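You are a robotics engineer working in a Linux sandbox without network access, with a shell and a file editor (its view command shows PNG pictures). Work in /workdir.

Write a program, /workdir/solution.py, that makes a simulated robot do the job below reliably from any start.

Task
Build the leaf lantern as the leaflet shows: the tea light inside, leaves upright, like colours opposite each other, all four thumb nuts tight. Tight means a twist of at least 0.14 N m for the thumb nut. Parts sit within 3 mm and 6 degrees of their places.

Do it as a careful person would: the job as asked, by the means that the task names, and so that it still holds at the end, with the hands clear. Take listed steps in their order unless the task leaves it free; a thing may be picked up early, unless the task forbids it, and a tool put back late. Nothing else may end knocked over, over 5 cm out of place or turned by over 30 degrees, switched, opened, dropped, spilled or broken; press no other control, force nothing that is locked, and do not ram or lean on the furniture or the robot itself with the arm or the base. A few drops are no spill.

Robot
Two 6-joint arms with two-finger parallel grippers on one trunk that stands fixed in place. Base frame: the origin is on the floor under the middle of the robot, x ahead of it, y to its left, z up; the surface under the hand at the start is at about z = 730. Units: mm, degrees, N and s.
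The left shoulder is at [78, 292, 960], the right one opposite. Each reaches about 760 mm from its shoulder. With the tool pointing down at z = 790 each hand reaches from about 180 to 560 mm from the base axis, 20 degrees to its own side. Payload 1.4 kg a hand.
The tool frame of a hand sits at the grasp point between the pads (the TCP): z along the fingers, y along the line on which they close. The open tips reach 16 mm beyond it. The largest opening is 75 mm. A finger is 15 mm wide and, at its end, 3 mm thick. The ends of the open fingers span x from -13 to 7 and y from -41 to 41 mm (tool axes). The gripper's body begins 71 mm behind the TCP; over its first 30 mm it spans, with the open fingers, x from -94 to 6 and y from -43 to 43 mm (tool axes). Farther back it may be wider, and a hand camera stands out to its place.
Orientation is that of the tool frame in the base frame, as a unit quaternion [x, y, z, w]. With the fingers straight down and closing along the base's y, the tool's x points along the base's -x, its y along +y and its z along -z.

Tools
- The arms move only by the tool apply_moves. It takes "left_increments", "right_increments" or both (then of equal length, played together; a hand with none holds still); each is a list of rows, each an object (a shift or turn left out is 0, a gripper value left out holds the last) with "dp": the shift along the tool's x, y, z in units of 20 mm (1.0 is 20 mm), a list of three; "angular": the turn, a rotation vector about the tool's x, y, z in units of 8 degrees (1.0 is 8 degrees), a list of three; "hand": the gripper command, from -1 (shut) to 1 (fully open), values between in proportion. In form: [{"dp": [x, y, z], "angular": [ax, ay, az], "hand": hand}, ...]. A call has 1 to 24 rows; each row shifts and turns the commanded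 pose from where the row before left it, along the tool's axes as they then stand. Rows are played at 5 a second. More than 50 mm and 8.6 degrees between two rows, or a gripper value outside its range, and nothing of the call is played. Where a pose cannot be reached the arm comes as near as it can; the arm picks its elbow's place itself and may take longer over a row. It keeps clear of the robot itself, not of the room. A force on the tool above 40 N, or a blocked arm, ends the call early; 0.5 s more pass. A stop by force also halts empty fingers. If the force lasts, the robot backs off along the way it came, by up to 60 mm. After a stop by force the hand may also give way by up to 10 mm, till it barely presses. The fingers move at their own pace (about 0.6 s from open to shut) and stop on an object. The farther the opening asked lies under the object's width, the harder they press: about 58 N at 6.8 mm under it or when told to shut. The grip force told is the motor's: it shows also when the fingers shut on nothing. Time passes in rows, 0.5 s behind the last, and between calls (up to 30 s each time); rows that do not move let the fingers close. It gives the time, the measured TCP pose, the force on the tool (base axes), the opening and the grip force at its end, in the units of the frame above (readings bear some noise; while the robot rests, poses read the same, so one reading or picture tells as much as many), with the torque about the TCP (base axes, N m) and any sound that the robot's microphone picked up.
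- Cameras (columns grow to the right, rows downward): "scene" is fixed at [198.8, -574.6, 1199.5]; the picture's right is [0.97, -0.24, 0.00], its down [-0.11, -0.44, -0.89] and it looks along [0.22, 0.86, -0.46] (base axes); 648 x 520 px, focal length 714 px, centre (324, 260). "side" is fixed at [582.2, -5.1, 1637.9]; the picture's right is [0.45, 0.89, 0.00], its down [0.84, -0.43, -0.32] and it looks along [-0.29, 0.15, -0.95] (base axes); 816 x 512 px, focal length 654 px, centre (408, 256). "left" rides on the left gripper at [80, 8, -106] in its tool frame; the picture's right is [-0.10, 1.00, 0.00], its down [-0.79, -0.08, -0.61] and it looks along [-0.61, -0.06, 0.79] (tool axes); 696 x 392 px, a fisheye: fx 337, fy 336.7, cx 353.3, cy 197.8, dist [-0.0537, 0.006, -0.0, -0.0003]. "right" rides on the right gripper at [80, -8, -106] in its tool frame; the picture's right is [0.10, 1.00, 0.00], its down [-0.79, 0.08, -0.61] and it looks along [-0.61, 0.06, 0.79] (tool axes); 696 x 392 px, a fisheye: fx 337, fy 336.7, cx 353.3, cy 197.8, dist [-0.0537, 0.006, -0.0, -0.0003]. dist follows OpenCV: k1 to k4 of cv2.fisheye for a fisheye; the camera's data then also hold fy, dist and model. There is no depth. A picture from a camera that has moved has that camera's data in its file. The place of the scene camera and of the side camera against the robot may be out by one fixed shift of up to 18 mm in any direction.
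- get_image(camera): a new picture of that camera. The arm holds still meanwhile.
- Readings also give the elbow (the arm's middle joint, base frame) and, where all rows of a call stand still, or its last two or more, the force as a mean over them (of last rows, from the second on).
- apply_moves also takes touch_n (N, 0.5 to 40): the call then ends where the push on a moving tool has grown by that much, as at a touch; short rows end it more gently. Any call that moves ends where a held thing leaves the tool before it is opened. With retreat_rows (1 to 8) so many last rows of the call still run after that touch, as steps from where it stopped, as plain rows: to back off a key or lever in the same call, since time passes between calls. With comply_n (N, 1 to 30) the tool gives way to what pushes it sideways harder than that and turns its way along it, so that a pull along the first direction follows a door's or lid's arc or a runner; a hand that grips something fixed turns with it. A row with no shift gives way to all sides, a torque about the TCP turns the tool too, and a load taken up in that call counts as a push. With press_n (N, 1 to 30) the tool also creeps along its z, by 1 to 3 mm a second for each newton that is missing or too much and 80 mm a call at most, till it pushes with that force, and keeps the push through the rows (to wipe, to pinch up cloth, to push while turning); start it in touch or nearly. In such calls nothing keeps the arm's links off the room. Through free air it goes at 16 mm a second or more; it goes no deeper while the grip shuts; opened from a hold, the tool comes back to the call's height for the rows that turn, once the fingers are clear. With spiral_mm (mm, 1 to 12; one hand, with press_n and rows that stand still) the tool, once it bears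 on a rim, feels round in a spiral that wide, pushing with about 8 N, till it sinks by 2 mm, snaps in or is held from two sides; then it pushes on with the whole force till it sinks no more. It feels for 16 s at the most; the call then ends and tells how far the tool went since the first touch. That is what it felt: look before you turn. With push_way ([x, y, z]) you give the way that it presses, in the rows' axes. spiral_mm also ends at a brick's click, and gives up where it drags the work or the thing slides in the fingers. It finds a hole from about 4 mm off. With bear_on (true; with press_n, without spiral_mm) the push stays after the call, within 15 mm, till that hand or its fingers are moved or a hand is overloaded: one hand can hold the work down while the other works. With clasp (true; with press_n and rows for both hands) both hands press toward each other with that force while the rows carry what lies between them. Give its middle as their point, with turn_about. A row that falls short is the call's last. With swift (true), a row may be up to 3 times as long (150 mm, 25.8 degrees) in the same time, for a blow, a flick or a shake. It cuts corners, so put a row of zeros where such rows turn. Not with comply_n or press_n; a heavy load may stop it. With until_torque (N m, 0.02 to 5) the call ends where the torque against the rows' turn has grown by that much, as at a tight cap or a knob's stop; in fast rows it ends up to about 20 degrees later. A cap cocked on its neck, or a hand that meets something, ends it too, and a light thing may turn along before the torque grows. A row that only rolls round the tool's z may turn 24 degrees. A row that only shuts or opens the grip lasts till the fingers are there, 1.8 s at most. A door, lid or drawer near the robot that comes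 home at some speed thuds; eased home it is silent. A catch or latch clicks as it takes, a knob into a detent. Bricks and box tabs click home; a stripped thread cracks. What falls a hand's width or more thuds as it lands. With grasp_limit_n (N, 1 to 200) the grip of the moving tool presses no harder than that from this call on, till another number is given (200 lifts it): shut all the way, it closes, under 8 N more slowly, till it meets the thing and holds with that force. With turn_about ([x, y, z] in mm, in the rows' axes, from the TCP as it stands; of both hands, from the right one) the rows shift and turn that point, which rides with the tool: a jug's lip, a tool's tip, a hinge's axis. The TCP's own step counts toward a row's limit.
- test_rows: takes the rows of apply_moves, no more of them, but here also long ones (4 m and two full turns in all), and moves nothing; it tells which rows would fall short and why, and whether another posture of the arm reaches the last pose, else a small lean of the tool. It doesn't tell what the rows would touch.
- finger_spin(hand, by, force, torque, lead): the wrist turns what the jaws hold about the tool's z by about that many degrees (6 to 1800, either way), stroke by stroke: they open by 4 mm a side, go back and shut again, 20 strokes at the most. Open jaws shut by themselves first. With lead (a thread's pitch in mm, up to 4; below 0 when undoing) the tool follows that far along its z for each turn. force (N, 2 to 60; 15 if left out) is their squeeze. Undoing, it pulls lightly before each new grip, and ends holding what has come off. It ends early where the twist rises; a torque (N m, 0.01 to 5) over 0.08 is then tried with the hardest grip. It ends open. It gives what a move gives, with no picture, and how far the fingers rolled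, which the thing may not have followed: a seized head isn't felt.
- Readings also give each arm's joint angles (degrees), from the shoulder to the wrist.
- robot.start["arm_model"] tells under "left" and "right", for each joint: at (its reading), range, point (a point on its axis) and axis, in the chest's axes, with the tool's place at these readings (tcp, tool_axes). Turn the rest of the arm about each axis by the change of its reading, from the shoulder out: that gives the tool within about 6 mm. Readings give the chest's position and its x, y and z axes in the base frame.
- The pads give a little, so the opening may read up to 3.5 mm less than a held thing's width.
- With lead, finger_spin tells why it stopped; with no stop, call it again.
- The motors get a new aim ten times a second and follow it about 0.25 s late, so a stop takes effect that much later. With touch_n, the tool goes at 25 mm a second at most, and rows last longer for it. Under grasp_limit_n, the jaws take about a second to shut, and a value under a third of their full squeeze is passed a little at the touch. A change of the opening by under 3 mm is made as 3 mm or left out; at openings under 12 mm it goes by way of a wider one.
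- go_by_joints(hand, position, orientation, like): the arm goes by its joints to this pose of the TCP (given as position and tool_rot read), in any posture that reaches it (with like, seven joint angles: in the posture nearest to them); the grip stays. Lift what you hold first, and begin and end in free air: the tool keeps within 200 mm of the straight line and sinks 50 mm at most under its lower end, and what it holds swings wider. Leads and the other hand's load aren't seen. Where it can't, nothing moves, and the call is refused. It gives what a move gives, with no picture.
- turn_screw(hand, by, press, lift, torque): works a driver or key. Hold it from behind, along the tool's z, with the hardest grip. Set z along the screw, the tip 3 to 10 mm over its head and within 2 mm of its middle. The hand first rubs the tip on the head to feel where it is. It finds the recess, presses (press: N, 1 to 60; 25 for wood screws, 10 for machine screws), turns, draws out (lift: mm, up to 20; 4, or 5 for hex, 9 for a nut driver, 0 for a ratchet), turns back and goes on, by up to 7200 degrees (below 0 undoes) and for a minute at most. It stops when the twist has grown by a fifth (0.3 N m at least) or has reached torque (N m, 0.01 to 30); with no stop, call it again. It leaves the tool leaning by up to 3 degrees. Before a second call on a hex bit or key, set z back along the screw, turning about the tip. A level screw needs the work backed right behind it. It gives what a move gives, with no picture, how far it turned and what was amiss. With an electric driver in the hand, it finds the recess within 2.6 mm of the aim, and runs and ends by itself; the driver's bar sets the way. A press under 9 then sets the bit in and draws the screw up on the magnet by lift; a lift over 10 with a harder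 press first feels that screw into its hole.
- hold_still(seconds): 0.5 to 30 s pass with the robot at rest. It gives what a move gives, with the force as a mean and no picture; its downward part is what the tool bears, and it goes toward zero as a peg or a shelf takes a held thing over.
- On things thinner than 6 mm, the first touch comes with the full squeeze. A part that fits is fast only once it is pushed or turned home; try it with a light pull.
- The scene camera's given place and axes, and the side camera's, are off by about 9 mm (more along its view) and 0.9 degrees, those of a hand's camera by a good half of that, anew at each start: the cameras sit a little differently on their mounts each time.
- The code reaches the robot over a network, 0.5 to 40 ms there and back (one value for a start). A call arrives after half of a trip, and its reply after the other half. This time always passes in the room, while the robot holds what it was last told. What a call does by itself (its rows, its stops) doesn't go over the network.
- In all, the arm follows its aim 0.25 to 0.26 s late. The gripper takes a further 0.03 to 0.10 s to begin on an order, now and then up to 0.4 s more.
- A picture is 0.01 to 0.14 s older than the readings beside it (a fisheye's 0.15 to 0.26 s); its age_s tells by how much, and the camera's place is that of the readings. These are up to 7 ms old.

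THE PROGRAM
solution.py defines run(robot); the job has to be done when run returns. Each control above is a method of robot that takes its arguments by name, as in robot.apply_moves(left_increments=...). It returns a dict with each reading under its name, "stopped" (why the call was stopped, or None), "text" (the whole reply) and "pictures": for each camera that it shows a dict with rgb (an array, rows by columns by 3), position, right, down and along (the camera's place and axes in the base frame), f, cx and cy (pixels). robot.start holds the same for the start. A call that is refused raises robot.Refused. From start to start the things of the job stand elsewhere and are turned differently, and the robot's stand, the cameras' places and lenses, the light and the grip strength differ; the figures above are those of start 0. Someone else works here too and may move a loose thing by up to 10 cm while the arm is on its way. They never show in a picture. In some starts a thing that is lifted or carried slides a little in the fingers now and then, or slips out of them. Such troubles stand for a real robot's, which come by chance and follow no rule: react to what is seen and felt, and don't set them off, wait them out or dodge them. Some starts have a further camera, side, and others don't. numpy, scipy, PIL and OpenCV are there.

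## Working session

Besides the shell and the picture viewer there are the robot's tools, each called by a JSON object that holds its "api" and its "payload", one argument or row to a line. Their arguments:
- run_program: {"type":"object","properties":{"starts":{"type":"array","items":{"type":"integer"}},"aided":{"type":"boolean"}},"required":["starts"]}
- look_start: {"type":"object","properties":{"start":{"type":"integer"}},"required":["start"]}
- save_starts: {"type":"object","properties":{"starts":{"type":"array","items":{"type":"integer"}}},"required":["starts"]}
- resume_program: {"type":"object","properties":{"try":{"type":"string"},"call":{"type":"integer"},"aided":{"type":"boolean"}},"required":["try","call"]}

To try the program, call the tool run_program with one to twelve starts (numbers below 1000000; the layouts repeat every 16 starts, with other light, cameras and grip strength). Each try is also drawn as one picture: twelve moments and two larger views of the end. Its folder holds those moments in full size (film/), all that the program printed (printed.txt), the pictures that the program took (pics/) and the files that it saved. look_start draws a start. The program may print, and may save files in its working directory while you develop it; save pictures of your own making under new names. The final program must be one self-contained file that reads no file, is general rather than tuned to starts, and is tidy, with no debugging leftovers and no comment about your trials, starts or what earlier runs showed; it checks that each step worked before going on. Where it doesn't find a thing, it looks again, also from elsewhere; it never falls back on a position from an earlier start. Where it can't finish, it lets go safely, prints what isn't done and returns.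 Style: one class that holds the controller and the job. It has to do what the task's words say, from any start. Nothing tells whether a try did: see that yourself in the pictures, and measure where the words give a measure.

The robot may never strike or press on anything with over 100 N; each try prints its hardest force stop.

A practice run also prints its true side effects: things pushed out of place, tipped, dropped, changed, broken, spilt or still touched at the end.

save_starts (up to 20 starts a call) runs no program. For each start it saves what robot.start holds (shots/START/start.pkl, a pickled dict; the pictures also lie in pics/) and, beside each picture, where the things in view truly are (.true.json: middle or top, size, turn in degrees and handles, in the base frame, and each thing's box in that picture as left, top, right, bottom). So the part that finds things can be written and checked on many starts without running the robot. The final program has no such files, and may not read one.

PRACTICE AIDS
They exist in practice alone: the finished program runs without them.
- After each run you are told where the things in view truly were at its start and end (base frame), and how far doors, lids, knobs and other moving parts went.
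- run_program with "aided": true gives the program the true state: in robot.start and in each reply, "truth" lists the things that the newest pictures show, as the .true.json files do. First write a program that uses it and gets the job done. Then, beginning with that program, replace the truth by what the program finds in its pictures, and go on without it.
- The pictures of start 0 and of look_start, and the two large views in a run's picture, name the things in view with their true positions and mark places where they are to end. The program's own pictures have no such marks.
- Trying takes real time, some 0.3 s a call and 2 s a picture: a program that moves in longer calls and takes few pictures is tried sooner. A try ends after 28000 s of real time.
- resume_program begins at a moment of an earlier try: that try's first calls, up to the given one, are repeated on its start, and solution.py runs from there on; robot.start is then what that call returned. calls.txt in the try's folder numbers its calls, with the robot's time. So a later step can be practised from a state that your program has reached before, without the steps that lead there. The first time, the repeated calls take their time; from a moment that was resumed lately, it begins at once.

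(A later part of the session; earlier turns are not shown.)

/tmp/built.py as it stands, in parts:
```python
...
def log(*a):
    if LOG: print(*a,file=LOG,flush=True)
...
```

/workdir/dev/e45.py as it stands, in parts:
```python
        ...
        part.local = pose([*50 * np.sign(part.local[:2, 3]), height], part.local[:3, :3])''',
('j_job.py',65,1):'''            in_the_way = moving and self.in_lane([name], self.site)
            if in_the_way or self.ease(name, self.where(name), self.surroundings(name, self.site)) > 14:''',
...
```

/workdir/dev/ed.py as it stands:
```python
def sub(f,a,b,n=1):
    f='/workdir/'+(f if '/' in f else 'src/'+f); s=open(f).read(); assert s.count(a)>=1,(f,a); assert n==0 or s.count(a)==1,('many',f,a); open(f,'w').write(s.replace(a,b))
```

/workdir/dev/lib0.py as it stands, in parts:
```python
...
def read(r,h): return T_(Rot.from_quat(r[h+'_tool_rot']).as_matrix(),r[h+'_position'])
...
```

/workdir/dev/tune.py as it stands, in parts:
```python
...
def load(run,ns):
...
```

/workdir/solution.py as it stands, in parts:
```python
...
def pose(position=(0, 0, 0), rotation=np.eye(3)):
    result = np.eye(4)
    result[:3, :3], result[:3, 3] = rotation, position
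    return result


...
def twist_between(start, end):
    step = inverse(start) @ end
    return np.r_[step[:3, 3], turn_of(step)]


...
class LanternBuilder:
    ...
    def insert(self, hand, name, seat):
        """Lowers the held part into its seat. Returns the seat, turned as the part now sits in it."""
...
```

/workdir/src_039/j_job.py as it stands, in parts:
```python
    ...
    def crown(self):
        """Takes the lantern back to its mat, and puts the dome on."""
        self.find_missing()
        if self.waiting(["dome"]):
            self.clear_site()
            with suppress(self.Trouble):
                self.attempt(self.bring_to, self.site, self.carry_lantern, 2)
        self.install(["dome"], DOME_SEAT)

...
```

```bash
cd /workdir; cat src/h_handle.py
```

```text
    # ------------------------------------------------------------------------ taking and putting

    def stand_by(self, hand, work):
        """Sets the hand to watch the lantern, if there is a place for it clear of the other one's work."""
        goal, self.arms[hand].watching = self.lookout(hand, work), False
        if goal is not None:
            self.travel(hand, goal, 75)
            self.arms[hand].watching = True

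    def watch(self, hand, name, reaches=(6, 3, 2), give=1.0, doubt=0.0):
        """A look at the part and at the lantern. Returns whether the part is seen where it is thought to be.

        A held part of which less than the share doubt fits is also sought where it may have slid to."""
        part, base = self.parts[name], self.parts["base"]
        near = length((self.where(name) - self.where("base"))[:2, 3]) < 120
        views = [self.snap(other) for other in ([hand, OTHER[hand]] if near and self.arms[OTHER[hand]].watching else [hand])]
        names = list(dict.fromkeys([name, *self.family("base")]))
        before = part.local
        self.study(views, names, reaches, {name: give * np.array(part.slack)})
        share, marks = self.agreement("base")
        if share < 0.6 and marks > 60 and not base.parent:
            guesses = [nudged(base.local, [*shift, 0, 0, yaw]) for yaw in (0, -6, 6) for shift in [(0, 0, 0), *(7 * circle(4))]]
            found = self.candidates([self.freeze(copy(view)) for view in views], base.kind.stance, base.local[:3, 3], 120, 120)
            yaw = yaw_of(base.local)
            guesses += [upright([*frame[:2, 3], base.local[2, 3]], yaw + wrap(yaw_of(frame) - yaw, 90)) for _, frame in found[:4]]
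            self.regain(views, "base", guesses)
            self.study(views, names)
        if not part.parent and name in PANES and self.agreement(name)[0] < 0.85:
            self.regain(views, name, swayed(before if part.rest is None else part.rest, 1, 3, 5), 0.04)
            self.study(views, names)
        elif not part.parent and name != "base" and self.agreement(name)[0] < 0.6:
            if self.regain(views, name, [shifted(before, shift) for shift in [0, *(3 * circle(6)), *(7 * circle(8))]]):
                part.rest = None
            self.study(views, names)
        elif part.slack is ON_ROD and self.agreement(name)[0] < 0.6:
            self.regain(views, name, [shifted(before, shift) for shift in 1.2 * circle(5)])
            self.study(views, names)
        if part.parent in HANDS and self.agreement(name)[0] < doubt and (len(views) > 1 or name not in PANES):
            down = inverse(self.where(hand))[:3, :3] @ -Z
            guesses = [pose(PAD + drop * down, turn(angle * Y)) @ pose(-PAD) @ part.local
                       for drop in (0, -4, 4, 8, 13) for angle in (0, -7, 7, -15, 15)]
            self.regain(views, name, guesses, 0.04, 0.78 if part.form.dark else 0.6)
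            self.study(views, names)
        return self.agreement(name)[0] > 0.45

    def steer(self, hand, goal, within=0.7):
        """Short moves until the readings put the hand at the goal. Returns whether any was needed."""
        for count in range(4):
            error = twist_between(goal, self.where(hand))
            if length(error[:3] * np.sqrt(1 - 0.9 * goal[2, :3] ** 2)) < within and length(error[3:]) < 1.2 * within:
                break
            self.correct(hand, goal, 0.8 if length(error) < 4 else 1.0)
            lead = length((self.arms[hand].aim - self.reading(hand))[:2, 3])
            if self.reply[hand + "_force"][2] > 8 or lead > (25 if self.arms[hand].load == "base" else 14):
                self.bar(hand, goal, "is held up by something")
        return count > 0

    def approach(self, hand, goal, opening, name):
        """Travels to a pose over the part. Where other things stand close by, it ends higher and comes down by sight."""
        ignored = [name] if self.parts[name].kind.small or lean_of(self.where(name)) < 30 else []
        top = shifted(goal, self.clear_height(hand, goal, opening, *ignored) * Z)
        self.travel(hand, top, opening)
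        if top[2, 3] > goal[2, 3]:
            self.watch(hand, "base", (10, 6, 3, 2))
            self.steer(hand, top, 2.5)
            self.correct(hand, goal, pace=15)

    def close_on(self, hand, name, squeeze=FULL_SQUEEZE):
        kind = self.parts[name].kind
        self.arms[hand].release = kind.release
        self.set_opening(hand, 0, grasp_limit_n=squeeze)
        if not -min(3, 0.6 * kind.width) < self.width(hand) - kind.width < (4.5 if squeeze == FULL_SQUEEZE else 7):
            self.lose(name, "was not between the fingers")

    def reach_for(self, hand, name, grip):
        """Brings the open fingers round the part by sight; round a fallen one also by touch, and from under what overhangs."""
        kind, lean = self.parts[name].kind, lean_of(self.where(name))
        rise, care = kind.rise * (Z if lean < 115 else -(self.where(name) @ grip)[:3, 2]), {"touch_n": 16} if lean > 30 else {}
        self.make_room(hand, [self.where(name) @ grip])
        self.approach(hand, shifted(self.where(name) @ grip, rise), kind.opening, name)
        for share, give, reaches in ((1, 3, (12, 6, 3, 2)), (0.45, 1, (6, 3, 2))):
            if share < 1:
                self.correct(hand, shifted(self.where(name) @ grip, share * rise), **care)
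            if not self.watch(hand, name, reaches, give):
                if self.agreement(name)[1] < 8:
                    self.bar(hand, self.where(name) @ grip, f"does not see the {kind.title}")
                self.lose(name, "is not where it was")
        self.correct(hand, self.where(name) @ grip, pace=12, **care)
        self.watch(hand, name)
        self.steer(hand, self.where(name) @ grip, 1.0)

    def pick(self, hand, name, grip):
        """Grips the part where it is seen, and lifts it.

        A pane that only a slanted hand reaches would jam in its slot: it is pinched lightly and kept upright until it is out."""
        part, arm = self.parts[name], self.arms[hand]
        if arm.load == name:
            return
        self.reach_for(hand, name, grip)
        self.handled = name
        part.haunts.append(lying(part.parent, part.local, part.slack, part.rest))
        askew, frame = name in PANES and abs(grip[2, 1]) > 0.03, self.where(name)
        taken = inverse(frame) @ self.where(hand)
        self.close_on(hand, name, PINCH if askew else FULL_SQUEEZE)
        part.rest = None
        if not askew:
            self.watch(hand, name)
            taken = inverse(self.where(name)) @ self.where(hand)
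        part.parent, part.local = hand, inverse(centred(taken, name in POSTS + PANES))
        part.slack, arm.load, arm.held_width = IN_GRIP, name, min(self.width(hand), part.kind.width)
        if askew:
            for height in (0, 0, 6, 12, 18, 26, part.kind.lift):
                self.correct(hand, upright(frame[:3, 3] + height * Z, yaw_of(frame)) @ taken)
            self.set_opening(hand, 0, grasp_limit_n=FULL_SQUEEZE)
        else:
            self.run_rows(hand, [shifted(arm.aim, part.kind.lift * Z)], pace=15, rest=2)
        self.watch(hand, name, give=2, doubt=0.6)

    def offset(self, name, seat):
        """How far the part is from the seat, along the axes of what bears that."""
        return (self.where(name) - self.seat_pose(seat))[:3, 3] @ self.where(seat.parent)[:3, :3]

    def over(self, name, seat, shift):
        """Pose of the hand that has its part so far from the seat."""
        return self.where(seat.parent) @ shifted(seat.frame, shift) @ inverse(self.parts[name].local)

    def line_up(self, hand, name, seat, shift, within=0.7):
        """Brings the held part there by sight."""
        for attempt in range(4):
            if not self.steer(hand, self.over(name, seat, shift), within) and attempt:
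                break
            self.watch(hand, name, doubt=0.8)

    def insert(self, hand, name, seat):
        """Lowers the held part into its seat. Returns the seat, turned as the part now sits in it."""
        part = self.parts[name]
        strain, spin = self.best_turn(hand, name, inverse(part.local), seat, self.skylines(name), part.kind.release)
        if strain == np.inf:
            raise self.Trouble(f"the {part.kind.title} cannot be put there as it is held")
        seat = copy(seat)
        seat.frame = seat.frame @ spin
        part.haunts += [seated(seat)] if seat.entry else []
        top = seat.hover + self.clear_height(hand, self.over(name, seat, seat.hover * Z), self.width(hand))
        work = [self.over(name, seat, height * Z) for height in (0, seat.hover, top)]
        self.make_room(hand, work)
        self.travel(hand, work[2])
        if seat.parent and not self.arms[OTHER[hand]].watching:
            self.stand_by(OTHER[hand], work)
            self.travel(hand, work[2])
        self.watch(hand, name, (10, 6, 3, 2), 2, 0.95)
        self.steer(hand, self.over(name, seat, top * Z), 4)
        for trial in [(0, 0, 0), (0, 0, 0), *(0.8 * circle(5))]:
            self.line_up(hand, name, seat, trial + (seat.entry + 3) * Z, 0.7 if seat.entry else 2)
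            push = self.offset(name, seat)[2] - max(seat.entry - 6, -2)
            self.run_rows(hand, [shifted(self.arms[hand].aim, -push * Z)], pace=3)
            self.watch(hand, name)
            offset = self.offset(name, seat)
            if offset[2] < max(seat.entry - 3, 1.7) and (length(offset[:2]) < 1.8 or not seat.sweep):
                break
            self.go(hand, self.over(name, seat, (seat.entry + 5) * Z))
        else:
            self.bar(hand, work[0], f"does not get the {part.kind.title} in")
        for height in (80, 45, 18, 6, -2, -2):
            if height < min(seat.entry - 8, self.offset(name, seat)[2] - 3.5):
                self.correct(hand, self.over(name, seat, height * Z), pace=8 if height > 0 else 3, touch_n=16)
                self.watch(hand, name)
                if self.offset(name, seat)[2] > height + 8:
                    break
        if self.offset(name, seat)[2] > (1.8 if seat.parent else 3.5) or seat.entry and length(self.offset(name, seat)[:2]) > 5:
            self.bar(hand, work[0], f"does not get the {part.kind.title} right down")
        return seat

    def let_go(self, hand, name, seat):
        """Opens the fingers, draws the hand out, and sees where the part has stayed."""
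        part, self.arms[hand].load = self.parts[name], None
        self.attach(name, seat.parent)
        if seat.entry:
            part.slack, part.rest = SEATED, seat.frame
        elif lean_of(part.local) < 30:
            part.slack = TIPPED if name == "base" else FLAT
            part.local = upright([*part.local[:2, 3], 0 if seat.free else seat.frame[2, 3]], yaw_of(part.local))
        self.set_opening(hand, part.kind.release)
        self.back_off(hand)
        if lean_of(part.local) >= 30 or not self.watch(hand, name, (8, 4, 2)):
            self.lose(name, "has not stayed as it was put")

    def back_off(self, hand):
        height = self.clear_height(hand, self.where(hand), self.width(hand))
        if height:
            self.go(hand, shifted(self.where(hand), height * Z), pace=20)

    def take_fallen(self, name):
        part, plan = self.parts[name], self.plan_righting(name)
        if not plan.hand:
            self.handled = None
            self.make_way(name)
            self.lose(name, "lies where no hand can take it")
        part.local, part.rest, part.slack = plan.frame, plan.frame, PROPPED / 2
        self.pick(plan.hand, name, plan.grip)
        self.back_off(plan.hand)

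    def set_aside(self, name, onward=None):
        """Stands a part on a free spot, from where it is easily taken."""
        plan, spot = self.plan_aside(name, onward)
        if not plan and not self.parts[name].parent:
            self.take_fallen(name)
            plan, spot = self.plan_aside(name, onward)
        if not plan:
            raise self.Trouble(f"there is no place to put the {self.parts[name].kind.title} down")
        self.pick(plan.hand, name, plan.grip)
        self.let_go(plan.hand, name, self.insert(plan.hand, name, spot))

    def fetch(self, names, seat):
        """Takes whichever of these parts goes best to the seat; by way of a free spot where no grip suits both ends."""
        for _ in range(3):
            best = SimpleNamespace(cost=np.inf, hand=None)
            names = [self.handled] if self.handled in names else names
            for name in names:
                best = min(best, self.plan(name, seat, best.cost), key=lambda plan: plan.cost)
            if best.hand:
                work = [shifted(best.goal, share * seat.hover * Z) for share in (0, 0.5, 1)]
                work += [shifted(self.where(best.name) @ best.grip, height * Z) for height in (0, 60)]
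                self.stand_by(OTHER[best.hand], work)
                self.pick(best.hand, best.name, best.grip)
                return best.hand, best.name
            self.set_aside(min(names, key=lambda name: self.ease(name, self.where(name), self.skylines(name))), seat)
        raise self.Trouble(f"no hand can take the {self.parts[names[0]].kind.title} to its place")

    def drag_base(self, site):
        """Slides the bare base toward the site by the rod that lags most, until the base has swung too far round behind it."""
        base, target = self.parts["base"], seat(site, hover=30, parent=None)
        way = unit((site - base.local)[:3, 3] * [1, 1, 0])
        costs = np.array([cost - way @ (place(site, tool[:3, 3]) / 3 - place(base.local, tool[:3, 3]) / 4.5)
                          for cost, tool in base.kind.grips])
        lags = [(cost, tool) for cost, (_, tool) in zip(costs - costs.min(), base.kind.grips)]
        plan = self.plan("base", target, grips=lags)
        if not plan.hand:
            raise self.Trouble("no hand can move the base")
        self.make_room(plan.hand, [plan.goal])
        self.reach_for(plan.hand, "base", plan.grip)
        self.close_on(plan.hand, "base")
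        base.slack, goal, swung = TIPPED, self.where(plan.hand), abs(yaw_of(base.local) - yaw_of(site))
        for _ in range(30):
            step = (site - base.local)[:3, 3] * [1, 1, 0]
            if length(step) < 4 or abs(yaw_of(base.local) - yaw_of(site)) > max(9, swung + 3):
                break
            goal, before = shifted(goal, step * min(1, 14 / length(step))), self.where(plan.hand)
            self.correct(plan.hand, goal, pace=8)
            base.local = shifted(base.local, (self.where(plan.hand) - before)[:3, 3] * [1, 1, 0])
            self.watch(plan.hand, "base", (14, 8, 4, 2), 4)
        self.let_go(plan.hand, "base", target)

    def carry_lantern(self, site):
        """Carries the closed lantern by its collar, just clear of the board, to the site."""
        base, target = self.parts["base"], seat(site, hover=30, parent=None)
        plan = self.plan("base", target)
        if not plan.hand:
            raise self.Trouble("no hand can move the lantern")
        self.make_room(plan.hand, [plan.goal])
        self.pick(plan.hand, "base", plan.grip)
        start = upright([*self.where("base")[:2, 3], 0], yaw_of(self.where("base")))
        count = int(length(twist_between(start, site)) / 40) + 1
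        for step in range(count):
            frame = shifted(between(start, site, (step + 1) / count), base.kind.lift * Z)
            self.correct(plan.hand, frame @ inverse(base.local), pace=8, swing=3)
            self.watch(plan.hand, "base")
        self.line_up(plan.hand, "base", target, 4 * Z, 0.9)
        self.put_lantern_down(plan.hand)
        self.stand_by(OTHER[plan.hand], [plan.goal, self.where(plan.hand)])
        self.watch(plan.hand, "base")

    def make_way(self, name):
        """Carries the lantern away from a part that lies too close beside it, if enough nuts hold it together."""
        nuts = [nut for nut in NUTS if nut in self.family("base")]
        if len(nuts) > 1 and self.site_clear_of(name) is not None:
            for nut in nuts:
                self.run_down(nut)
            site = self.site_clear_of(name)
            if site is not None:
                self.carry_lantern(site)

    def put_lantern_down(self, hand):
        self.run_rows(hand, [shifted(self.arms[hand].aim, -(self.where("base")[2, 3] + 4) * Z)], pace=3)
        self.let_go(hand, "base", seat(pose(MAT), parent=None))
```

```bash
cd /workdir; cat src/i_nuts.py src/f_survey.py; ls runs | tail -15; cat runs/039_start512/printed.txt 2>/dev/null | head -40
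```

```text
    # ------------------------------------------------------------------------ turning the nuts

    def rod_axis(self, name, height=None):
        """A frame on the rod that bears the nut, square with the base, at the nut's foot or at that height."""
        x, y, z = self.parts[name].local[:3, 3]
        return self.where("base") @ pose([50 * np.sign(x), 50 * np.sign(y), height or max(z, NUT_DOWN + 1.5)])

    def on_nut(self, plan, yaw):
        """Pose of the hand on the nut. In the course of a stroke it draws the lantern back by as much as that has crept."""
        return shifted(self.rod_axis(plan.name), (plan.first - yaw) * plan.pull) @ upright([0, 0, 0], yaw) @ plan.grip

    def round_rod(self, plan, first, last, step):
        """Aims that take the hand round the nut from the first yaw to the last."""
        yaws = np.linspace(first, last, int(abs(last - first) / step) + 2)
        return [self.reading_for(plan.hand, self.on_nut(plan, yaw)) for yaw in yaws]

    def stroke(self, plan, first, last, press=2):
        """Turns the gripped nut, with the command press mm too low. Returns the twist beyond what is read while it runs free."""
        part, twists = self.parts[plan.name], self.twists[plan.name]
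        aims = [shifted(aim, -press * Z) for aim in self.round_rod(plan, first, last, 12)]
        self.run_rows(plan.hand, aims, rest=2, swing=12.4, swift=True)
        self.turned[plan.name] += (first - last) / 360
        height = max(part.local[2, 3] - PITCH * (first - last) / 360, NUT_DOWN)
        part.local = pose([*50 * np.sign(part.local[:2, 3]), height], part.local[:3, :3])
        twists.append(self.reply[plan.hand + "_torque"][2])
        return twists[-1] - np.median(twists)

    def take_nut(self, plan, look=True):
        """Closes the fingers on a nut that is on its rod."""
        if look:
            if not self.watch(plan.hand, plan.name, (10, 6, 3, 2)) and self.turned[plan.name] < 2:
                self.lose(plan.name, "is not on its rod")
            if length(twist_between(self.on_nut(plan, plan.first), self.where(plan.hand))[:3]) > 6:
                self.steer(plan.hand, shifted(self.on_nut(plan, plan.first), 22 * Z), 2)
                self.correct(plan.hand, self.on_nut(plan, plan.first), pace=12)
                self.watch(plan.hand, plan.name)
        plan.pull = np.clip(plan.anchor - self.rod_axis(plan.name)[:3, 3], -4, 4) * [1, 1, 0] / (plan.first - plan.last)
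        self.steer(plan.hand, self.on_nut(plan, plan.first), 1.4)
        self.set_opening(plan.hand, 0, grasp_limit_n=FULL_SQUEEZE if plan.pin is None else NUT_SQUEEZE)
        if abs(self.width(plan.hand) - self.parts[plan.name].kind.width) > 3:
            self.bar(plan.hand, self.on_nut(plan, plan.first), "has missed the thumb nut")

    def leave_nut(self, plan, yaw):
        """Takes the push and the twist off the nut, and opens the fingers."""
        self.go(plan.hand, self.on_nut(plan, yaw + 2), rest=0)
        self.set_opening(plan.hand, self.arms[plan.hand].release)

    def start_nut(self, hand, name, seat):
        """Gives the nut that has just been set on its rod a first turn, and leaves it there."""
        part, yaw = self.parts[name], yaw_of(seat.frame)
        plan = SimpleNamespace(name=name, hand=hand, grip=inverse(part.local), first=yaw, pull=0)
        vars(part).update(seated(seat))
        self.twists[name], self.turned[name], self.arms[hand].load = [], 0.0, None
        self.stroke(plan, yaw, yaw - seat.sweep, 3)
        self.leave_nut(plan, yaw - seat.sweep)
        if not self.watch(hand, name):
            self.lose(name, "has not stayed on its rod")
        self.back_off(hand)

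    def pin_down(self, hand, pin):
        """Presses the closed fingertips on the roof, so that the lantern does not turn with a nut."""
        spot, self.arms[hand].release = inverse(self.where("base")) @ pin, 0
        self.watch(hand, "roof", (8, 4, 2))
        self.steer(hand, self.where("base") @ spot, 2.5)
        self.run_rows(hand, [shifted(self.arms[hand].aim, -9 * Z)], pace=4)
        for _ in range(3):
            if self.reply[hand + "_force"][2] < 9:
                self.run_rows(hand, [shifted(self.arms[hand].aim, -3 * Z)])

    def come_to_nut(self, name, pinned):
        """Brings one hand over the nut, and the other one onto the roof or out of the way. Returns the plan for the strokes."""
        plan = self.plan_strokes(name, pinned)
        hand, helper = plan.hand, OTHER[plan.hand]
        self.arms[hand].release, self.arms[helper].watching = 34, False
        above = shifted(self.on_nut(plan, plan.first), 25 * Z)
        self.make_room(hand, [self.on_nut(plan, yaw) for yaw in np.linspace(plan.first, plan.last, 5)], 34)
        self.travel(hand, above, 34)
        if plan.pin is not None:
            self.travel(helper, shifted(plan.pin, 20 * Z), 0, clearance=4)
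            self.travel(hand, above, 34, clearance=4)
            self.pin_down(helper, plan.pin)
        return plan

    def swing_back(self, plan, yaw):
        self.run_rows(plan.hand, self.round_rod(plan, yaw, plan.first, 14), swing=15, swift=True)

    def run_down(self, name):
        """Runs a nut down its rod in long strokes, until it is near the roof."""
        if self.turned[name] > FREE_TURNS - 0.1:
            return
        plan = self.come_to_nut(name, False)
        while True:
            self.take_nut(plan)
            last = max(plan.last, plan.first - 360 * (FREE_TURNS - self.turned[name]))
            if self.stroke(plan, plan.first, last) > 0.15:
                self.turned[name] = FREE_TURNS
            self.leave_nut(plan, last)
            if self.turned[name] > FREE_TURNS - 0.1:
                return self.back_off(plan.hand)
            self.swing_back(plan, last)

    def tighten(self, name):
        """Turns a nut on in small steps, feeling the twist after each, until it is tight."""
        plan = self.come_to_nut(name, True)
        press, felt = 11 if plan.pin is None else 2, [0.0]
        for count in range(int(4 * 360 / (plan.first - plan.last))):
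            self.take_nut(plan, count % 2 == 0 or plan.pin is None)
            yaw, tight = plan.first, False
            while yaw > plan.last and not tight:
                step = min(9 if felt[-1] < 0.2 else 3, yaw - plan.last)
                felt.append(self.stroke(plan, yaw, yaw - step, press))
                yaw, tight = yaw - step, felt[-1] > 1.3 * TIGHT or min(felt[-2:]) > TIGHT or min(felt[-5:]) > 0.8 * TIGHT
            self.leave_nut(plan, yaw)
            if tight:
                for hand in HANDS:
                    self.back_off(hand)
                self.watch(plan.hand, name)
                return
            self.swing_back(plan, yaw)
        raise self.Trouble("the thumb nut does not come tight")

    # ------------------------------------------------------------------------ getting to know the place

    def calibrate_camera(self, hand, views):
        """Finds how the camera sits on the hand from the fingers, the only thing that stays dark in all views."""
        view = self.develop(hand, dict(views[0].lens, rgb=np.max([view.rgb for view in views], 0)))
        self.arms[hand].mount = inverse(self.reading(hand)) @ camera_pose(views[-1].lens)
        parts, self.parts = self.parts, {}
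        self.add(hand, shape([]), np.eye(4))
        self.add("fingers", shape([("edge", parts[hand].form.edges)], dark=True), np.eye(4), hand)
        fingers, best = self.parts["fingers"], (0.0, None)
        for shift in product((0, -7, 7), repeat=3):
            fingers.local = pose(shift)
            self.fit([view], {"fingers": (np.eye(4), np.diag(np.square([3.5] * 3 + [0.35] * 3)))}, ["fingers"], (25, 16, 8, 4, 2))
            if fingers.support > best[0] + 0.01:
                best = (fingers.support, fingers.local)
        self.parts = parts
        if best[0] > 0.8:
            self.arms[hand].mount = inverse(best[1]) @ self.arms[hand].mount
        return best[0] > 0.8

    def lay_out(self, board):
        """Makes this pose of the board the origin of the job's frame."""
        for arm in self.arms.values():
            arm.stand = inverse(board) @ arm.stand
        self.note(self.reply)
        self.add("board", board_shape(), np.eye(4))
        self.add("room", room_shape(), np.eye(4))
        self.add("platform", platform_shape(), inverse(board))
        self.add("base", base_shape(), pose(MAT), slack=FLAT)
        for k in range(4):
            self.add(f"post{k}", post_shape(), pose([-50, 150 + 55 * k, 0]), slack=[0.5, 0.5, 0.05, 0.2, 0.2, 1.5])
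            self.add(f"pane{k}", pane_shape(), RACK_SLOTS[k].frame, slack=[1.5, 0.7, 0.05, 3, 0.05, 0.7])
            for part in (self.parts[f"post{k}"], self.parts[f"pane{k}"]):
                part.rest = part.local
                part.haunts = [lying(None, frame, part.slack, part.rest) for frame in swayed(part.rest, 3)]
        for name in ("roof", "dome", "light", *NUTS):
            self.add(name, KINDS[name.rstrip("0123")].form, np.eye(4))
            self.missing[name] = self.parts.pop(name)

    def lock_on(self, view):
        """Fits a view whose pose is still rough. Returns whether the board fits."""
        hand, landmarks = view.hand, ["board", "base", *(f"post{k}" for k in range(4))]
        prior = self.expected(hand)
        best = (0.0, prior[0])
        for start in (prior[0], inverse(self.spot_board(view)[1]) @ prior[0]):
            for reaches in ((24, 16, 10, 6), ()):
                self.parts[hand].local = start
                if reaches:
                    self.fit([view], {hand: prior}, ["board"], reaches)
                self.fit([view], {hand: prior}, landmarks, (12, 8, 5, 3, 2))
                agreement = sum(self.parts[name].support * self.parts[name].marks for name in landmarks)
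                if agreement > best[0] and self.parts["board"].support > 0.7:
                    best = (agreement, self.parts[hand].local)
        self.parts[hand].local = best[1]
        if best[0] > 60:
            self.fit([view], {hand: prior}, landmarks, (2,))
            self.learn(hand, *prior)
        return best[0] > 60

    def get_bearings(self, hand, shots):
        """Finds where the arm stands against the board from pairs of a reply and a view. Returns the views that fit."""
        self.note(shots[-1][0])
        if not self.calibrate_camera(hand, [view for _, view in shots]):
            return []
        views = []
        if "board" not in self.parts:
            spotted = []
            for reply, view in shots:
                self.note(reply)
                spotted.append(self.spot_board(view))
            self.lay_out(max(spotted, key=lambda entry: entry[0])[1])
        for last in (False, True):
            self.arms[hand].spread = np.diag(ARM_DOUBT ** 2) / (9 if last else 1)
            for reply, view in shots:
                self.note(reply)
                if self.lock_on(view) and last:
                    views.append(self.freeze(copy(view)))
                    self.parts["platform"].local = self.arms[hand].stand
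        return views

    def survey(self):
        """Calibrates both hands, and finds the board and all that lies on it."""
        shots = {hand: [] for hand in HANDS}
        for hand in HANDS:
            self.run_rows(hand, [mirrored(hand, *REST)], 75)
        for vantages in (VANTAGES[:7], VANTAGES[7:]):
            views = {}
            for hand in HANDS:
                for vantage in vantages:
                    self.run_rows(hand, [mirrored(hand, *vantage)])
                    shots[hand].append((self.reply, self.snap(hand)))
                views[hand] = self.get_bearings(hand, shots[hand])
                self.run_rows(hand, [mirrored(hand, *REST)])
            if min(map(len, views.values())) >= 4:
                views = views["left"] + views["right"]
                if all([self.locate(name, views, False) for name in list(self.missing)]) or len(shots["left"]) == len(VANTAGES):
                    self.study(views, ["base", *POSTS, *PANES], (10, 6, 3, 2))
                    self.red = set(sorted(PANES, key=lambda name: self.redness(name, views))[2:])
                    return
        raise self.Trouble("the cameras on the hands do not find the work board")
038_start411
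038_start412
038_start414
039_start512
039_start513
039_start514
039_start515
039_start517
039_start519
039_start520
039_start522
039_start523
039_start525
039_start526
039_start527
The lantern is built.
```

```bash
cd /workdir; cat dev/devmix.py | head -120; cat dev/x8.py; ls runs/038_start411; tail -40 runs/038_start411/printed.txt | cut -c1-200
```

```text
# ======== dev only
import pickle, time
np.set_printoptions(suppress=True,linewidth=220,precision=2)
LOG=open('log.txt','a') if __name__!='off' else None
def log(*a):
    if LOG: print(*a,file=LOG,flush=True)
class Spy:
    def __init__(s,robot): s._r=robot; s.n=0; s.start=robot.start; s.Refused=robot.Refused; s.truth=robot.start.get('truth')
    def __getattr__(s,k):
        f=getattr(s._r,k)
        def g(**kw):
            r=f(**kw); s.n+=1
            if r.get('truth'): s.truth=r['truth']
            if k!='get_image':
                h='left' if ('left_increments' in kw or kw.get('hand')=='left') else 'right'
                o={a:b for a,b in kw.items() if 'increments' not in a}
                log(f'  #{s.n}',k,h,len(kw.get(h+'_increments',[])),o,'t',r.get('clock'),'w',r.get(h+'_grip_width'),'F',r.get(h+'_force'),'T',r.get(h+'_torque'),(r.get('stopped') or '')[:260],{a:b for a,b in r.items() if a not in s.start and 'mean' not in a and 'allow' not in a and a!='truth' and 'stopped' not in a } or '')
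            return r
        return g
class Dev(LanternBuilder):
    def state(s):
        def pk(parts): return {n:dict({k:v for k,v in vars(p).items() if k not in('form','kind')},kind=next((k for k in KINDS if KINDS[k] is p.kind),None)) for n,p in parts.items()}
        return dict(parts=pk(s.parts),missing=pk(s.missing),arms=s.arms,reply={k:v for k,v in s.reply.items() if k not in('pictures','text','truth')},
                    rest={k:v for k,v in vars(s).items() if k not in('parts','arms','reply','robot','missing','rng')})
    def restore(s,st):
        forms=dict(boar=board_shape,room=room_shape,plat=platform_shape)
        s.arms=st['arms']; [vars(a).setdefault('laden',False) for a in s.arms.values()]; s.reply=st['reply']; vars(s).update(st['rest'])
        def un(parts):
            out={}
            for n,p in parts.items():
                if n=='z': continue
                k=KINDS.get(p.get('kind') or n.rstrip('0123'))
                out[n]=SimpleNamespace(**dict({'haunts':[],'lost_at':p['local'][:3,3]},**dict(p,kind=k)),form=gripper_shape(s.arms[n].opening) if n in HANDS else k.form if k else forms[n[:4]]())
            return out
        s.parts=un(st['parts']); s.missing=un(st.get('missing',{}))
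    def keep(s,tag,**kw):
        with open('states.pkl','ab') as f: pickle.dump(dict(tag=tag,n=s.robot.n,state=s.state(),**kw),f)
    def run_rows(s,hand,aims,*a,**k):
        A=s.arms[hand]; b=(A.aim,s.reading(hand))
        try: return super().run_rows(hand,aims,*a,**k)
        finally:
            with open('moves.pkl','ab') as f: pickle.dump((s.robot.n,hand,*b,A.aim,s.reading(hand),s.reply[hand+'_force'],s.reply[hand+'_joint angles']),f)
    def snap(s,hand):
        v=super().snap(hand); v.n=s.robot.n; return v
    def study(s,views,names,reaches=(6,3,2),slack=None):
        if LOG: s.keep('study',views=[(v.hand,v.n,{k:x for k,x in v.lens.items() if k!='rgb'},getattr(v,'eye',None),None if v.hand else np.packbits(v.inside)) for v in views],names=names,reaches=reaches,slack=slack)
        b={n:s.parts[n].local for n in s.parts}
        f=super().study(views,names,reaches,slack)
        log('   look',[(v.hand,v.n) for v in views],'board %.2f'%s.parts['board'].support,*[f'{v.hand} {twist_between(b[v.hand],s.parts[v.hand].local)}' for v in views if v.hand],
            *['| %s %.2f/%d %s'%(n,s.parts[n].support,s.parts[n].marks,twist_between(b[n],s.parts[n].local)) for n in names if s.parts[n].marks>5])
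        return f
    def resume(s,run,n):
        f=open(f'/workdir/runs/{run}/states.pkl','rb')
        while True:
            d=pickle.load(f)
            if d['tag']=='mark' and d['n']==n: break
        s.restore(d['state']); s.robot.n=n
        s.note(s.robot.start)
    def mark(s,t=''):
        s.keep('mark'); log('== MARK',s.robot.n,t,'t=%.0f'%s.reply['clock']); print(t,s.robot.n,end='; ')
    def attempt(s,step,*a):
        def g(*a):
            try: return step(*a)
            except s.Trouble as e: log('!! TROUBLE',s.robot.n,e); print('[!%d %s]'%(s.robot.n,str(e)[:70]),end=' '); raise
        r=super().attempt(g,*a); s.mark(r if isinstance(r,str) else getattr(step,'__name__','')[:5]); return r
    def stroke(s,plan,*a):
        r=super().stroke(plan,*a); log('   stroke',plan.name,tuple(map(float,a)),'felt [%.2f]'%r,'left %.2f/%.2f'%(s.parts[plan.name].local[2,3]-NUT_DOWN,s.turned[plan.name])); return r
    def survey(s):
        super().survey(); log('missing',list(s.missing),'red',s.red,*[f'{n} {brief(s.where(n))};' for n in s.parts]); s.mark('survey')

def brief(a):
    if isinstance(a,np.ndarray) and a.shape==(4,4): return f'<{a[:3,3]} z{a[:3,2]} yaw {yaw_of(a):.0f}>'
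    if isinstance(a,SimpleNamespace) and hasattr(a,'cost'): return '{'+' '.join(f'{k}={brief(v)}' for k,v in vars(a).items())+'}'
    if isinstance(a,(list,tuple)): return '['+' '.join(brief(x) for x in a[:6])+']'
    if isinstance(a,SimpleNamespace) and hasattr(a,'entry'): return 'seat'+brief(a.frame)
    if callable(a) or isinstance(a,SimpleNamespace): return '.'
    if isinstance(a,float): return '%.2f'%a
    return str(a)[:80]
def trace(name,pre=True,post=False):
    f=getattr(LanternBuilder,name,None)
    if f is None: return
    def g(s,*a,**k):
        if pre: log('>>',name,*map(brief,a),*[f'{x}={brief(y)}' for x,y in k.items()])
        t=time.time(); r=f(s,*a,**k)
        if post: log('<<',name,*([] if pre else [x for x in a if isinstance(x,str)]),brief(r),'%.1fs'%(time.time()-t))
        return r
    g.__name__=name; setattr(Dev,name,g)
for n in 'pick insert let_go line_up lose install search drag_base carry_lantern pin_down set_aside fetch tighten run_down take_fallen start_nut recover clear_site travel back_off bar'.split(): trace(n)
for n in 'plan offset lookout locate choose_site plan_aside plan_righting plan_strokes regain follow_board'.split(): trace(n,False,True)
def guarded(fn,cls=None):
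    def run(robot):
        s=(cls or Dev)(Spy(robot)); t=time.time()
        try: fn(s)
        except Exception as e:
            import traceback; log(traceback.format_exc()); print('EXC',s.robot.n,repr(e)[:200])
        print('%.0f s real, %.0f cpu'%(time.time()-t,time.process_time()))
    return run

def resumed(run_,n,until=None):
    """continues the job from a mark"""
    @guarded
    def run(s):
        s.resume(run_,n); s.turned=dict(dict.fromkeys(NUTS,0.),**s.turned); s.twists=dict({k:[] for k in NUTS},**s.twists)
        Dev.survey=lambda s:None
        if s.robot.n>0 and any(k in s.family('base') for k in POSTS):
            Dev.clear_site=lambda s:None; Dev.drag_base=lambda s,site:None; Dev.choose_site=lambda s:s.site
        if length(s.site-pose(MAT)).max()>1e-6: Dev.choose_site=lambda s:s.site
        for step in s.build():
            if step==until: break
    return run

class Dropper(Dev):
    """lets chosen carries end in a drop, for practice"""
    odds={}; most=1
    def __init__(s,robot):
        super().__init__(robot); s.fuse=None; s.drops={}; s.rescue=False
        s.rng=np.random.default_rng(int(abs(sum(robot.start['left_joint angles']+robot.start['right_joint angles'])*1000+robot.start['pictures']['scene']['rgb'].sum()))%2**31)
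        call=robot.apply_moves

@guarded
def run(s):
    s.work()
calls.txt
film
film.png
log.txt
moves.pkl
pics
printed.txt
solution.py
states.pkl
survey 32; light 70; clear 132; bring 177; light 177; post0 221; post3 264; *drop [!278 the post slipped out of the fingers] @post2 28,316,10 L90 post2 363; post1 409; pane1 462; pane0 504; pane3 549;
stand 1619; 4537 s real, 185 cpu
```

View /workdir/start0/pics/000_side.png

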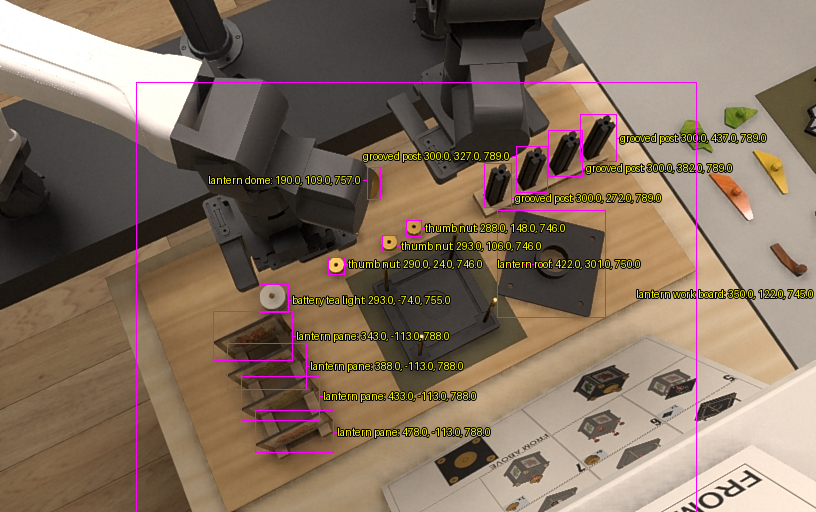

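```bash
cd /workdir; cat > dev/q20.py <<'EOF'
import pickle,glob,sys,re,numpy as np
sys.path.insert(0,'/workdir')
import solution as S
np.set_printoptions(suppress=True,precision=2)
for d in sorted(glob.glob('runs/03[5-8]_start*')):
    try: L=open(d+'/log.txt').read().splitlines()
    except Exception: continue
    idx=[i for i,l in enumerate(L) if l.startswith('>> carry_lantern')]
    if not idx: continue
    f=open(d+'/states.pkl','rb'); marks=[]
    while True:
        try: x=pickle.load(f)
        except Exception: break
        if x['tag']=='mark': marks.append(x)
    out=[]
    for m in marks[-3:]:
        b=m['state']['parts']['base']
        if b['parent'] is None: out.append(S.twist_between(S.pose(S.MAT),b['local'])[[0,1,2,5]])
    print(d[5:],len(idx),*out)
EOF
timeout 500 python dev/q20.py
```

```text
036_start300 1 [ 0.73 -0.8  -0.18 -0.32] [ 0.57 -0.72 -0.01 -0.34] [ 0.57 -0.72 -0.01 -0.34]
036_start301 1 [ 0.88 -0.32  0.01 -0.08] [ 0.99 -0.32  0.2  -0.32] [ 0.99 -0.32  0.2  -0.32]
036_start303 1 [ 0.65 -0.53  0.05 -0.45] [ 0.78 -0.49  0.17 -0.36] [ 0.78 -0.49  0.17 -0.36]
036_start305 1 [ 0.01  0.23 -0.01 -0.3 ] [-0.    0.11 -0.17 -0.59] [-0.    0.11 -0.17 -0.59]
036_start309 1 [ 0.76  0.09  0.01 -0.03] [ 1.07 -0.31 -0.43 -0.05] [ 1.07 -0.31 -0.43 -0.05]
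036_start310 1 [ 1.18  0.44 -0.21 -0.08] [ 1.12  0.56 -0.06 -0.19] [ 1.12  0.56 -0.06 -0.19]
036_start312 1 [ 0.06 -1.58 -0.07 -0.11] [-0.02 -1.48  0.14 -0.15] [-0.02 -1.48  0.14 -0.15]
036_start313 1 [ 0.72  0.01  0.06 -0.2 ] [ 0.78 -0.97  0.52 -0.18] [ 0.78 -0.97  0.52 -0.18]
036_start314 1 [-1.09  0.32  0.21  0.14] [-0.27 -0.78 -0.03  0.19] [-0.27 -0.78 -0.03  0.19]
036_start315 2 [-1.12 -0.42 -0.12  0.12] [-1.1  -0.36 -0.11  0.22] [-1.1  -0.36 -0.11  0.22]
037_start320 1 [ 0.64 -0.1   0.03 -0.01] [ 0.49  0.51  0.63 -0.24] [ 0.49  0.51  0.63 -0.24]
037_start321 1 [0.3  1.3  0.13 0.28] [0.1  0.07 0.09 0.36] [0.1  0.07 0.09 0.36]
037_start323 2 [0.9  0.24 0.63 0.05] [ 0.74 -1.24  0.14  0.1 ] [ 0.74 -1.24  0.14  0.1 ]
037_start325 1 [-115.82  -50.38    0.49  -51.51] [ 1.4  -0.48  0.03 -0.01] [ 1.03  0.67 -0.06 -0.05]
037_start326 1 [ 0.04 -0.78  0.06 -0.18] [ 0.15 -0.58  0.21 -0.2 ] [ 0.15 -0.58  0.21 -0.2 ]
037_start327 1 [ 0.3  -0.61  0.18  0.04] [0.18 0.09 0.4  0.18] [0.18 0.09 0.4  0.18]
037_start329 1 [ 0.04  1.07  0.04 -0.03] [0.05 0.2  0.11 0.03] [0.05 0.2  0.11 0.03]
037_start330 3 [-134.56 -125.55   -0.61   -7.53] [1.36 0.74 0.19 0.08] [-53.3   11.49  -0.03   0.16]
037_start331 1 [-1.03 -1.01 -0.02 -0.03] [-1.15 -0.81  0.37  0.2 ] [-1.15 -0.81  0.37  0.2 ]
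037_start334 1 [-0.74 -0.11  0.4   0.34] [-0.65 -0.67  0.19  0.39] [-0.65 -0.67  0.19  0.39]
038_start400 1 [ 0.43  0.96 -0.07  0.15] [-0.06  1.04  0.58  0.03] [-0.06  1.04  0.58  0.03]
038_start403 1 [-0.79  0.05  0.68 -0.22] [-0.53 -1.05  0.09 -0.2 ] [-0.53 -1.05  0.09 -0.2 ]
038_start404 1 [-1.26 -0.16  0.36 -0.17] [-0.03 -1.04  0.12 -0.29] [-0.03 -1.04  0.12 -0.29]
038_start406 1 [ 1.2  -0.98  0.   -0.23] [ 1.26 -1.04 -0.04 -0.33] [ 1.26 -1.04 -0.04 -0.33]
038_start408 1 [ 0.88 -0.74 -0.07 -0.03] [ 1.19 -0.71 -0.14 -0.04] [ 1.19 -0.71 -0.14 -0.04]
038_start409 1 [ 0.71 -0.35  0.3   0.06] [-0.08 -0.04  0.43 -0.16] [-0.08 -0.04  0.43 -0.16]
038_start410 1 [-0.02  0.99  0.26  0.02] [ 0.72 -0.23 -0.4   0.05] [ 0.72 -0.23 -0.4   0.05]
038_start411 1 [-1.12 -0.69 -0.03 -0.13] [-0.97 -0.85 -0.05 -0.01] [-0.97 -0.85 -0.05 -0.01]
038_start414 1 [-0.37 -0.99  0.1   0.34] [-0.45 -0.99  0.25  0.35] [-0.45 -0.99  0.25  0.35]
```

```bash
cd /workdir/dev; python - <<'EOF'
from ed import sub
sub('j_job.py' if False else '/workdir/src/j_job.py','self.carry_lantern, 2)','self.carry_lantern, 1.4)') if False else None
EOF
cat ed.py; cd /workdir; sed -i 's/self.carry_lantern, 2)/self.carry_lantern, 1.4)/' src/j_job.py; sh dev/mk.sh; diff solution.py solution_039.py | head -80; awk 'length>132' solution.py | wc -l; python -m pyflakes solution.py 2>&1 | head; sed -n 1,256p src/e_find.py | sed -n 140,256p
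```

```text
def sub(f,a,b,n=1):
    f='/workdir/'+(f if '/' in f else 'src/'+f); s=open(f).read(); assert s.count(a)>=1,(f,a); assert n==0 or s.count(a)==1,('many',f,a); open(f,'w').write(s.replace(a,b))
309c309
<                  + ring(19, 0, -1, 0) + lump(18 * circle(12)[:, :2], 0, DOME_PLUG))
---
>                  + lump(18 * circle(12)[:, :2], 0, DOME_PLUG))
424,432d423
< def tumbled(kind, frame):
<     """The ways in which a part could rest, or stand propped up, on the spot where it has this pose."""
<     centre, floor = kind.skin.mean(0), place(frame, kind.skin)[:, 2].min()
<     for lean, yaw in product((*kind.leans, 20), range(0, 360, 20)):
<         if lean % 180 or not yaw:
<             other = pose(place(frame, centre), turn(Z * yaw) @ turn(X * lean)) @ pose(-centre)
<             yield shifted(other, (floor - place(other, kind.skin)[:, 2].min()) * Z)
< 
< 
464c455
<                 stance(ring(10.8, 0, step=1), NUT_HEIGHT, 0), (45, 90, 180), (9,)),
---
>                 stance(ring(10.8, 0, step=1), NUT_HEIGHT, 0), (90, 180), (9,)),
1251,1267d1241
<     def likeliest(self, name, views, guesses, best, reaches=(6, 4, 3, 2, 2)):
<         """Fits a missing part from each pair of a bonus and a way of lying. Returns the best pair of a score and such a way."""
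<         part, kind = self.missing[name], self.missing[name].kind
<         shows, self.parts[name] = [self.materials(view)[kind.material] for view in views], part
<         for bonus, guess in guesses:
<             vars(part).update(guess)
<             doubt = carried_spread(pose(kind.middle), np.multiply(part.slack, [3, 3, 3, 6, 6, 6]))
<             self.fit(views, {name: (part.local, doubt)}, [name], reaches)
<             sights = [self.in_sight(view, place(self.where(name), kind.paint), name) for view in views]
<             colours = np.concatenate([image[tuple(pixels[shown].round().astype(int).T[::-1])]
<                                       for image, (pixels, shown) in zip(shows, sights)])
<             score = part.support * part.marks / (part.marks + 8) * min(1, colours.sum() / (0.7 * len(colours) + 5)) + bonus
<             if score > best[0]:
<                 best = (score, dict(guess, local=part.local, rest=part.local if part.slack is PROPPED else part.rest))
<         del self.parts[name]
<         return best
< 
1281,1282c1255,1267
<         score, found = self.likeliest(name, views, guesses, (0.45, None))
<         if found is None:
---
>         shows, self.parts[name], best = [self.materials(view)[kind.material] for view in views], part, (0.45, None)
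>         for bonus, guess in guesses:
>             vars(part).update(guess)
>             doubt = carried_spread(pose(kind.middle), np.multiply(part.slack, [3, 3, 3, 6, 6, 6]))
>             self.fit(views, {name: (part.local, doubt)}, [name], (6, 4, 3, 2, 2))
>             sights = [self.in_sight(view, place(self.where(name), kind.paint), name) for view in views]
>             colours = np.concatenate([image[tuple(pixels[shown].round().astype(int).T[::-1])]
>                                       for image, (pixels, shown) in zip(shows, sights)])
>             score = part.support * part.marks / (part.marks + 8) * min(1, colours.sum() / (0.7 * len(colours) + 5)) + bonus
>             if score > best[0]:
>                 best = (score, dict(guess, local=part.local, rest=part.local if part.slack is PROPPED else part.rest))
>         if best[1] is None:
>             del self.parts[name]
1284,1288c1269,1270
<         if anyhow and kind.small and score < 0.75 and not found["parent"]:
<             guesses = [(-0.06, self.settle(kind, frame)) for frame in tumbled(kind, found["local"])]
<             score, found = self.likeliest(name, views, guesses, (score, found), (14, 9, 6, 4, 3, 2, 2))
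<         vars(part).update(found)
<         self.parts[name] = self.missing.pop(name)
---
>         vars(part).update(best[1])
>         del self.missing[name]
2157c2139
<                 self.attempt(self.bring_to, self.site, self.carry_lantern, 1.4)
---
>                 self.attempt(self.bring_to, self.site, self.carry_lantern, 2)
0
python3.13: No module named pyflakes
                frames.append((ends, frame))
        return [frame for _, frame in frames[:24]]

    def lying_posts(self, views):
        """Poses in which the edges suggest a post lying flat: on the board, or dark on dark on the roof or the base."""
        ground = self.skyline(0)
        face = rim(rectangle(10, POST_HEIGHT / 2), 0, step=CELL) + rim(rectangle(2.2, POST_HEIGHT / 2), 0, step=CELL)
        for level in (0, ROOF_PLATE, BASE_TOP):
            top = stance(face, level + 20, 180)
            frames = [frame for _, frame in self.candidates(views, top, [0, 0], *BOARD)
                      if abs(ground(place(frame, top.edges[:, :3] * [0.6, 0.9, 1])).max() - level) < 2]
            yield from (frame @ pose([0, POST_HEIGHT / 2, level + 10], turn(X * 90)) for frame in frames[:3])

    def settle(self, kind, frame):
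        """Pose and slack of a part found in this pose: laid flat, where it is nearly so and on level ground."""
        lean = min(kind.leans, key=lambda lean: abs(lean - lean_of(frame)))
        axis = np.cross(Z, frame[:3, 2]) if 0 < lean < 180 else frame[:3, 0]
        rotation = turn(Z * np.degrees(np.arctan2(axis[1], axis[0]))) @ turn(X * lean)
        flat = pose(place(frame, kind.middle), rotation) @ pose(-kind.middle)
        points = place(flat, kind.skin)
        heights = self.skyline(0)(points[points[:, 2] < points[:, 2].min() + 1])
        if abs(lean - lean_of(frame)) < 4 and np.ptp(heights) == 0 and abs(points[:, 2].min() - heights[0]) < 10:
            slack = (FLAT.reshape(2, 3) @ np.abs(rotation)).ravel()
            return lying(None, shifted(flat, (heights[0] - points[:, 2].min()) * Z), slack)
        return lying(None, frame, PROPPED)

    def likeliest(self, name, views, guesses, best, reaches=(6, 4, 3, 2, 2)):
        """Fits a missing part from each pair of a bonus and a way of lying. Returns the best pair of a score and such a way."""
        part, kind = self.missing[name], self.missing[name].kind
        shows, self.parts[name] = [self.materials(view)[kind.material] for view in views], part
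        for bonus, guess in guesses:
            vars(part).update(guess)
            doubt = carried_spread(pose(kind.middle), np.multiply(part.slack, [3, 3, 3, 6, 6, 6]))
            self.fit(views, {name: (part.local, doubt)}, [name], reaches)
            sights = [self.in_sight(view, place(self.where(name), kind.paint), name) for view in views]
            colours = np.concatenate([image[tuple(pixels[shown].round().astype(int).T[::-1])]
                                      for image, (pixels, shown) in zip(shows, sights)])
            score = part.support * part.marks / (part.marks + 8) * min(1, colours.sum() / (0.7 * len(colours) + 5)) + bonus
            if score > best[0]:
                best = (score, dict(guess, local=part.local, rest=part.local if part.slack is PROPPED else part.rest))
        del self.parts[name]
        return best

    def locate(self, name, views, anyhow=True):
        """Looks for a missing part in these views: where it has been, upright on the table, and lying anyhow.

        Returns whether it is found."""
        part, kind, taken = self.missing[name], self.missing[name].kind, self.skyline(2)
        standing = self.candidates(views, kind.stance, [0, 0], *(BOARD + 25)) if kind.stance else []
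        frames = [frame for _, frame in standing if taken(frame[:3, 3]) < 5][:4]
        frames += self.fallen(kind, views) if anyhow else []
        frames += list(self.lying_posts(views)) if name in POSTS else []
        twins = [self.where(other)[:3, 3] for other in self.parts if self.parts[other].kind is kind]
        guesses = [(0.12, haunt) for haunt in part.haunts
                   if all(length((self.where(haunt["parent"]) @ haunt["local"])[:3, 3] - twin) > 15 for twin in twins)]
        guesses += [(0, self.settle(kind, frame)) for frame in frames]
        score, found = self.likeliest(name, views, guesses, (0.45, None))
        if found is None:
            return False
        if anyhow and kind.small and score < 0.75 and not found["parent"]:
            guesses = [(-0.06, self.settle(kind, frame)) for frame in tumbled(kind, found["local"])]
            score, found = self.likeliest(name, views, guesses, (score, found), (14, 9, 6, 4, 3, 2, 2))
        vars(part).update(found)
        self.parts[name] = self.missing.pop(name)
        return True

    def lose(self, name, reason):
        """Notes that a part's place is no longer known."""
        part = self.parts[name]
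        if name == "base":
            vars(part).update(lying(None, upright([*self.where(name)[:2, 3], 0.5], yaw_of(self.where(name))), TIPPED))
        else:
            part.haunts += [] if part.parent in HANDS else [lying(part.parent, part.local, part.slack, part.rest)]
            part.lost_at = place(self.where(name), part.kind.middle)
            self.missing[name] = self.parts.pop(name)
        raise self.Trouble(f"the {part.kind.title} {reason}")

    def viewpoints(self, point):
        """Hands and poses to look from: first round about the point, then all over the table."""
        skylines, near = [self.skyline(margin, floor=40) for margin in (10, 15)], []
        for bearing in (180, 100, 260, 140, 220):
            way = turn(Z * bearing) @ X
            options = [(self.strain(hand, goal, 0, 75, skylines), hand, goal)
                       for hand in HANDS for distance, tilt in ((70, 0), (120, 12), (190, 28))
                       for goal in [pointing([*point[:2], 165] + distance * way, bearing + 180, tilt)]]
            cost, hand, goal = min(options, key=lambda option: option[0])
            if cost < np.inf:
                near.append((hand, goal))
        return near + [(hand, self.true_pose(hand, mirrored(hand, *vantage))) for hand in HANDS for vantage in VANTAGES]

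    def view_from(self, hand, goal):
        self.travel(hand, goal, 75)
        view = self.snap(hand)
        self.study([view], ["base"], (10, 6, 3, 2))
        return self.freeze(view)

    def search(self, name):
        """Looks for a missing part from one place after another."""
        views = []
        for hand, goal in self.viewpoints(self.missing[name].lost_at):
            with suppress(self.Trouble):
                views.append(self.view_from(hand, goal))
                if len(views) % 4 == 0 and self.locate(name, views):
                    return
        raise self.Trouble(f"the {self.missing[name].kind.title} is nowhere to be seen")

    def redness(self, name, views):
        """How much redder than green the leaf on a pane looks."""
        points = place(self.where(name), [[x, 0, z] for x in range(-18, 19, 3) for z in range(36, 76, 3)])
        total, weights = 0.0, 1e-9
        for view in views:
            normal = self.where(name)[:3, 1]
            facing = unit(self.eye(view)[:3, 3] - points[0]) @ normal
            pixels, shown = self.in_sight(view, points + 2 * np.sign(facing) * normal)
            red, green, _ = view.rgb[tuple(pixels[shown].round().astype(int).T[::-1])].T
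            total, weights = total + facing ** 2 * ((red - green) / (red + green + 20)).sum(), weights + facing ** 2 * shown.sum()
        return total / weights
```

```bash
cd /workdir/dev; (timeout 400 python dry.py 4 2>&1 | tail -8 | cut -c1-250)
```

```text
4 [400. -28.] 68s site[455. -28.] board[55.  0.] light:r25 (blind) post0:r25 post3:l30 post2:l30 post1:l20 pane3:r45 pane2:r30 pane1:r15 pane0:r15 roof:l20 nut3:r20 nut2:r10 nut1:l40 nut0:r40 [r135 NOPIN c55] [l180 NOPIN c52] [l90 NOPIN c60] [r180 NO
```

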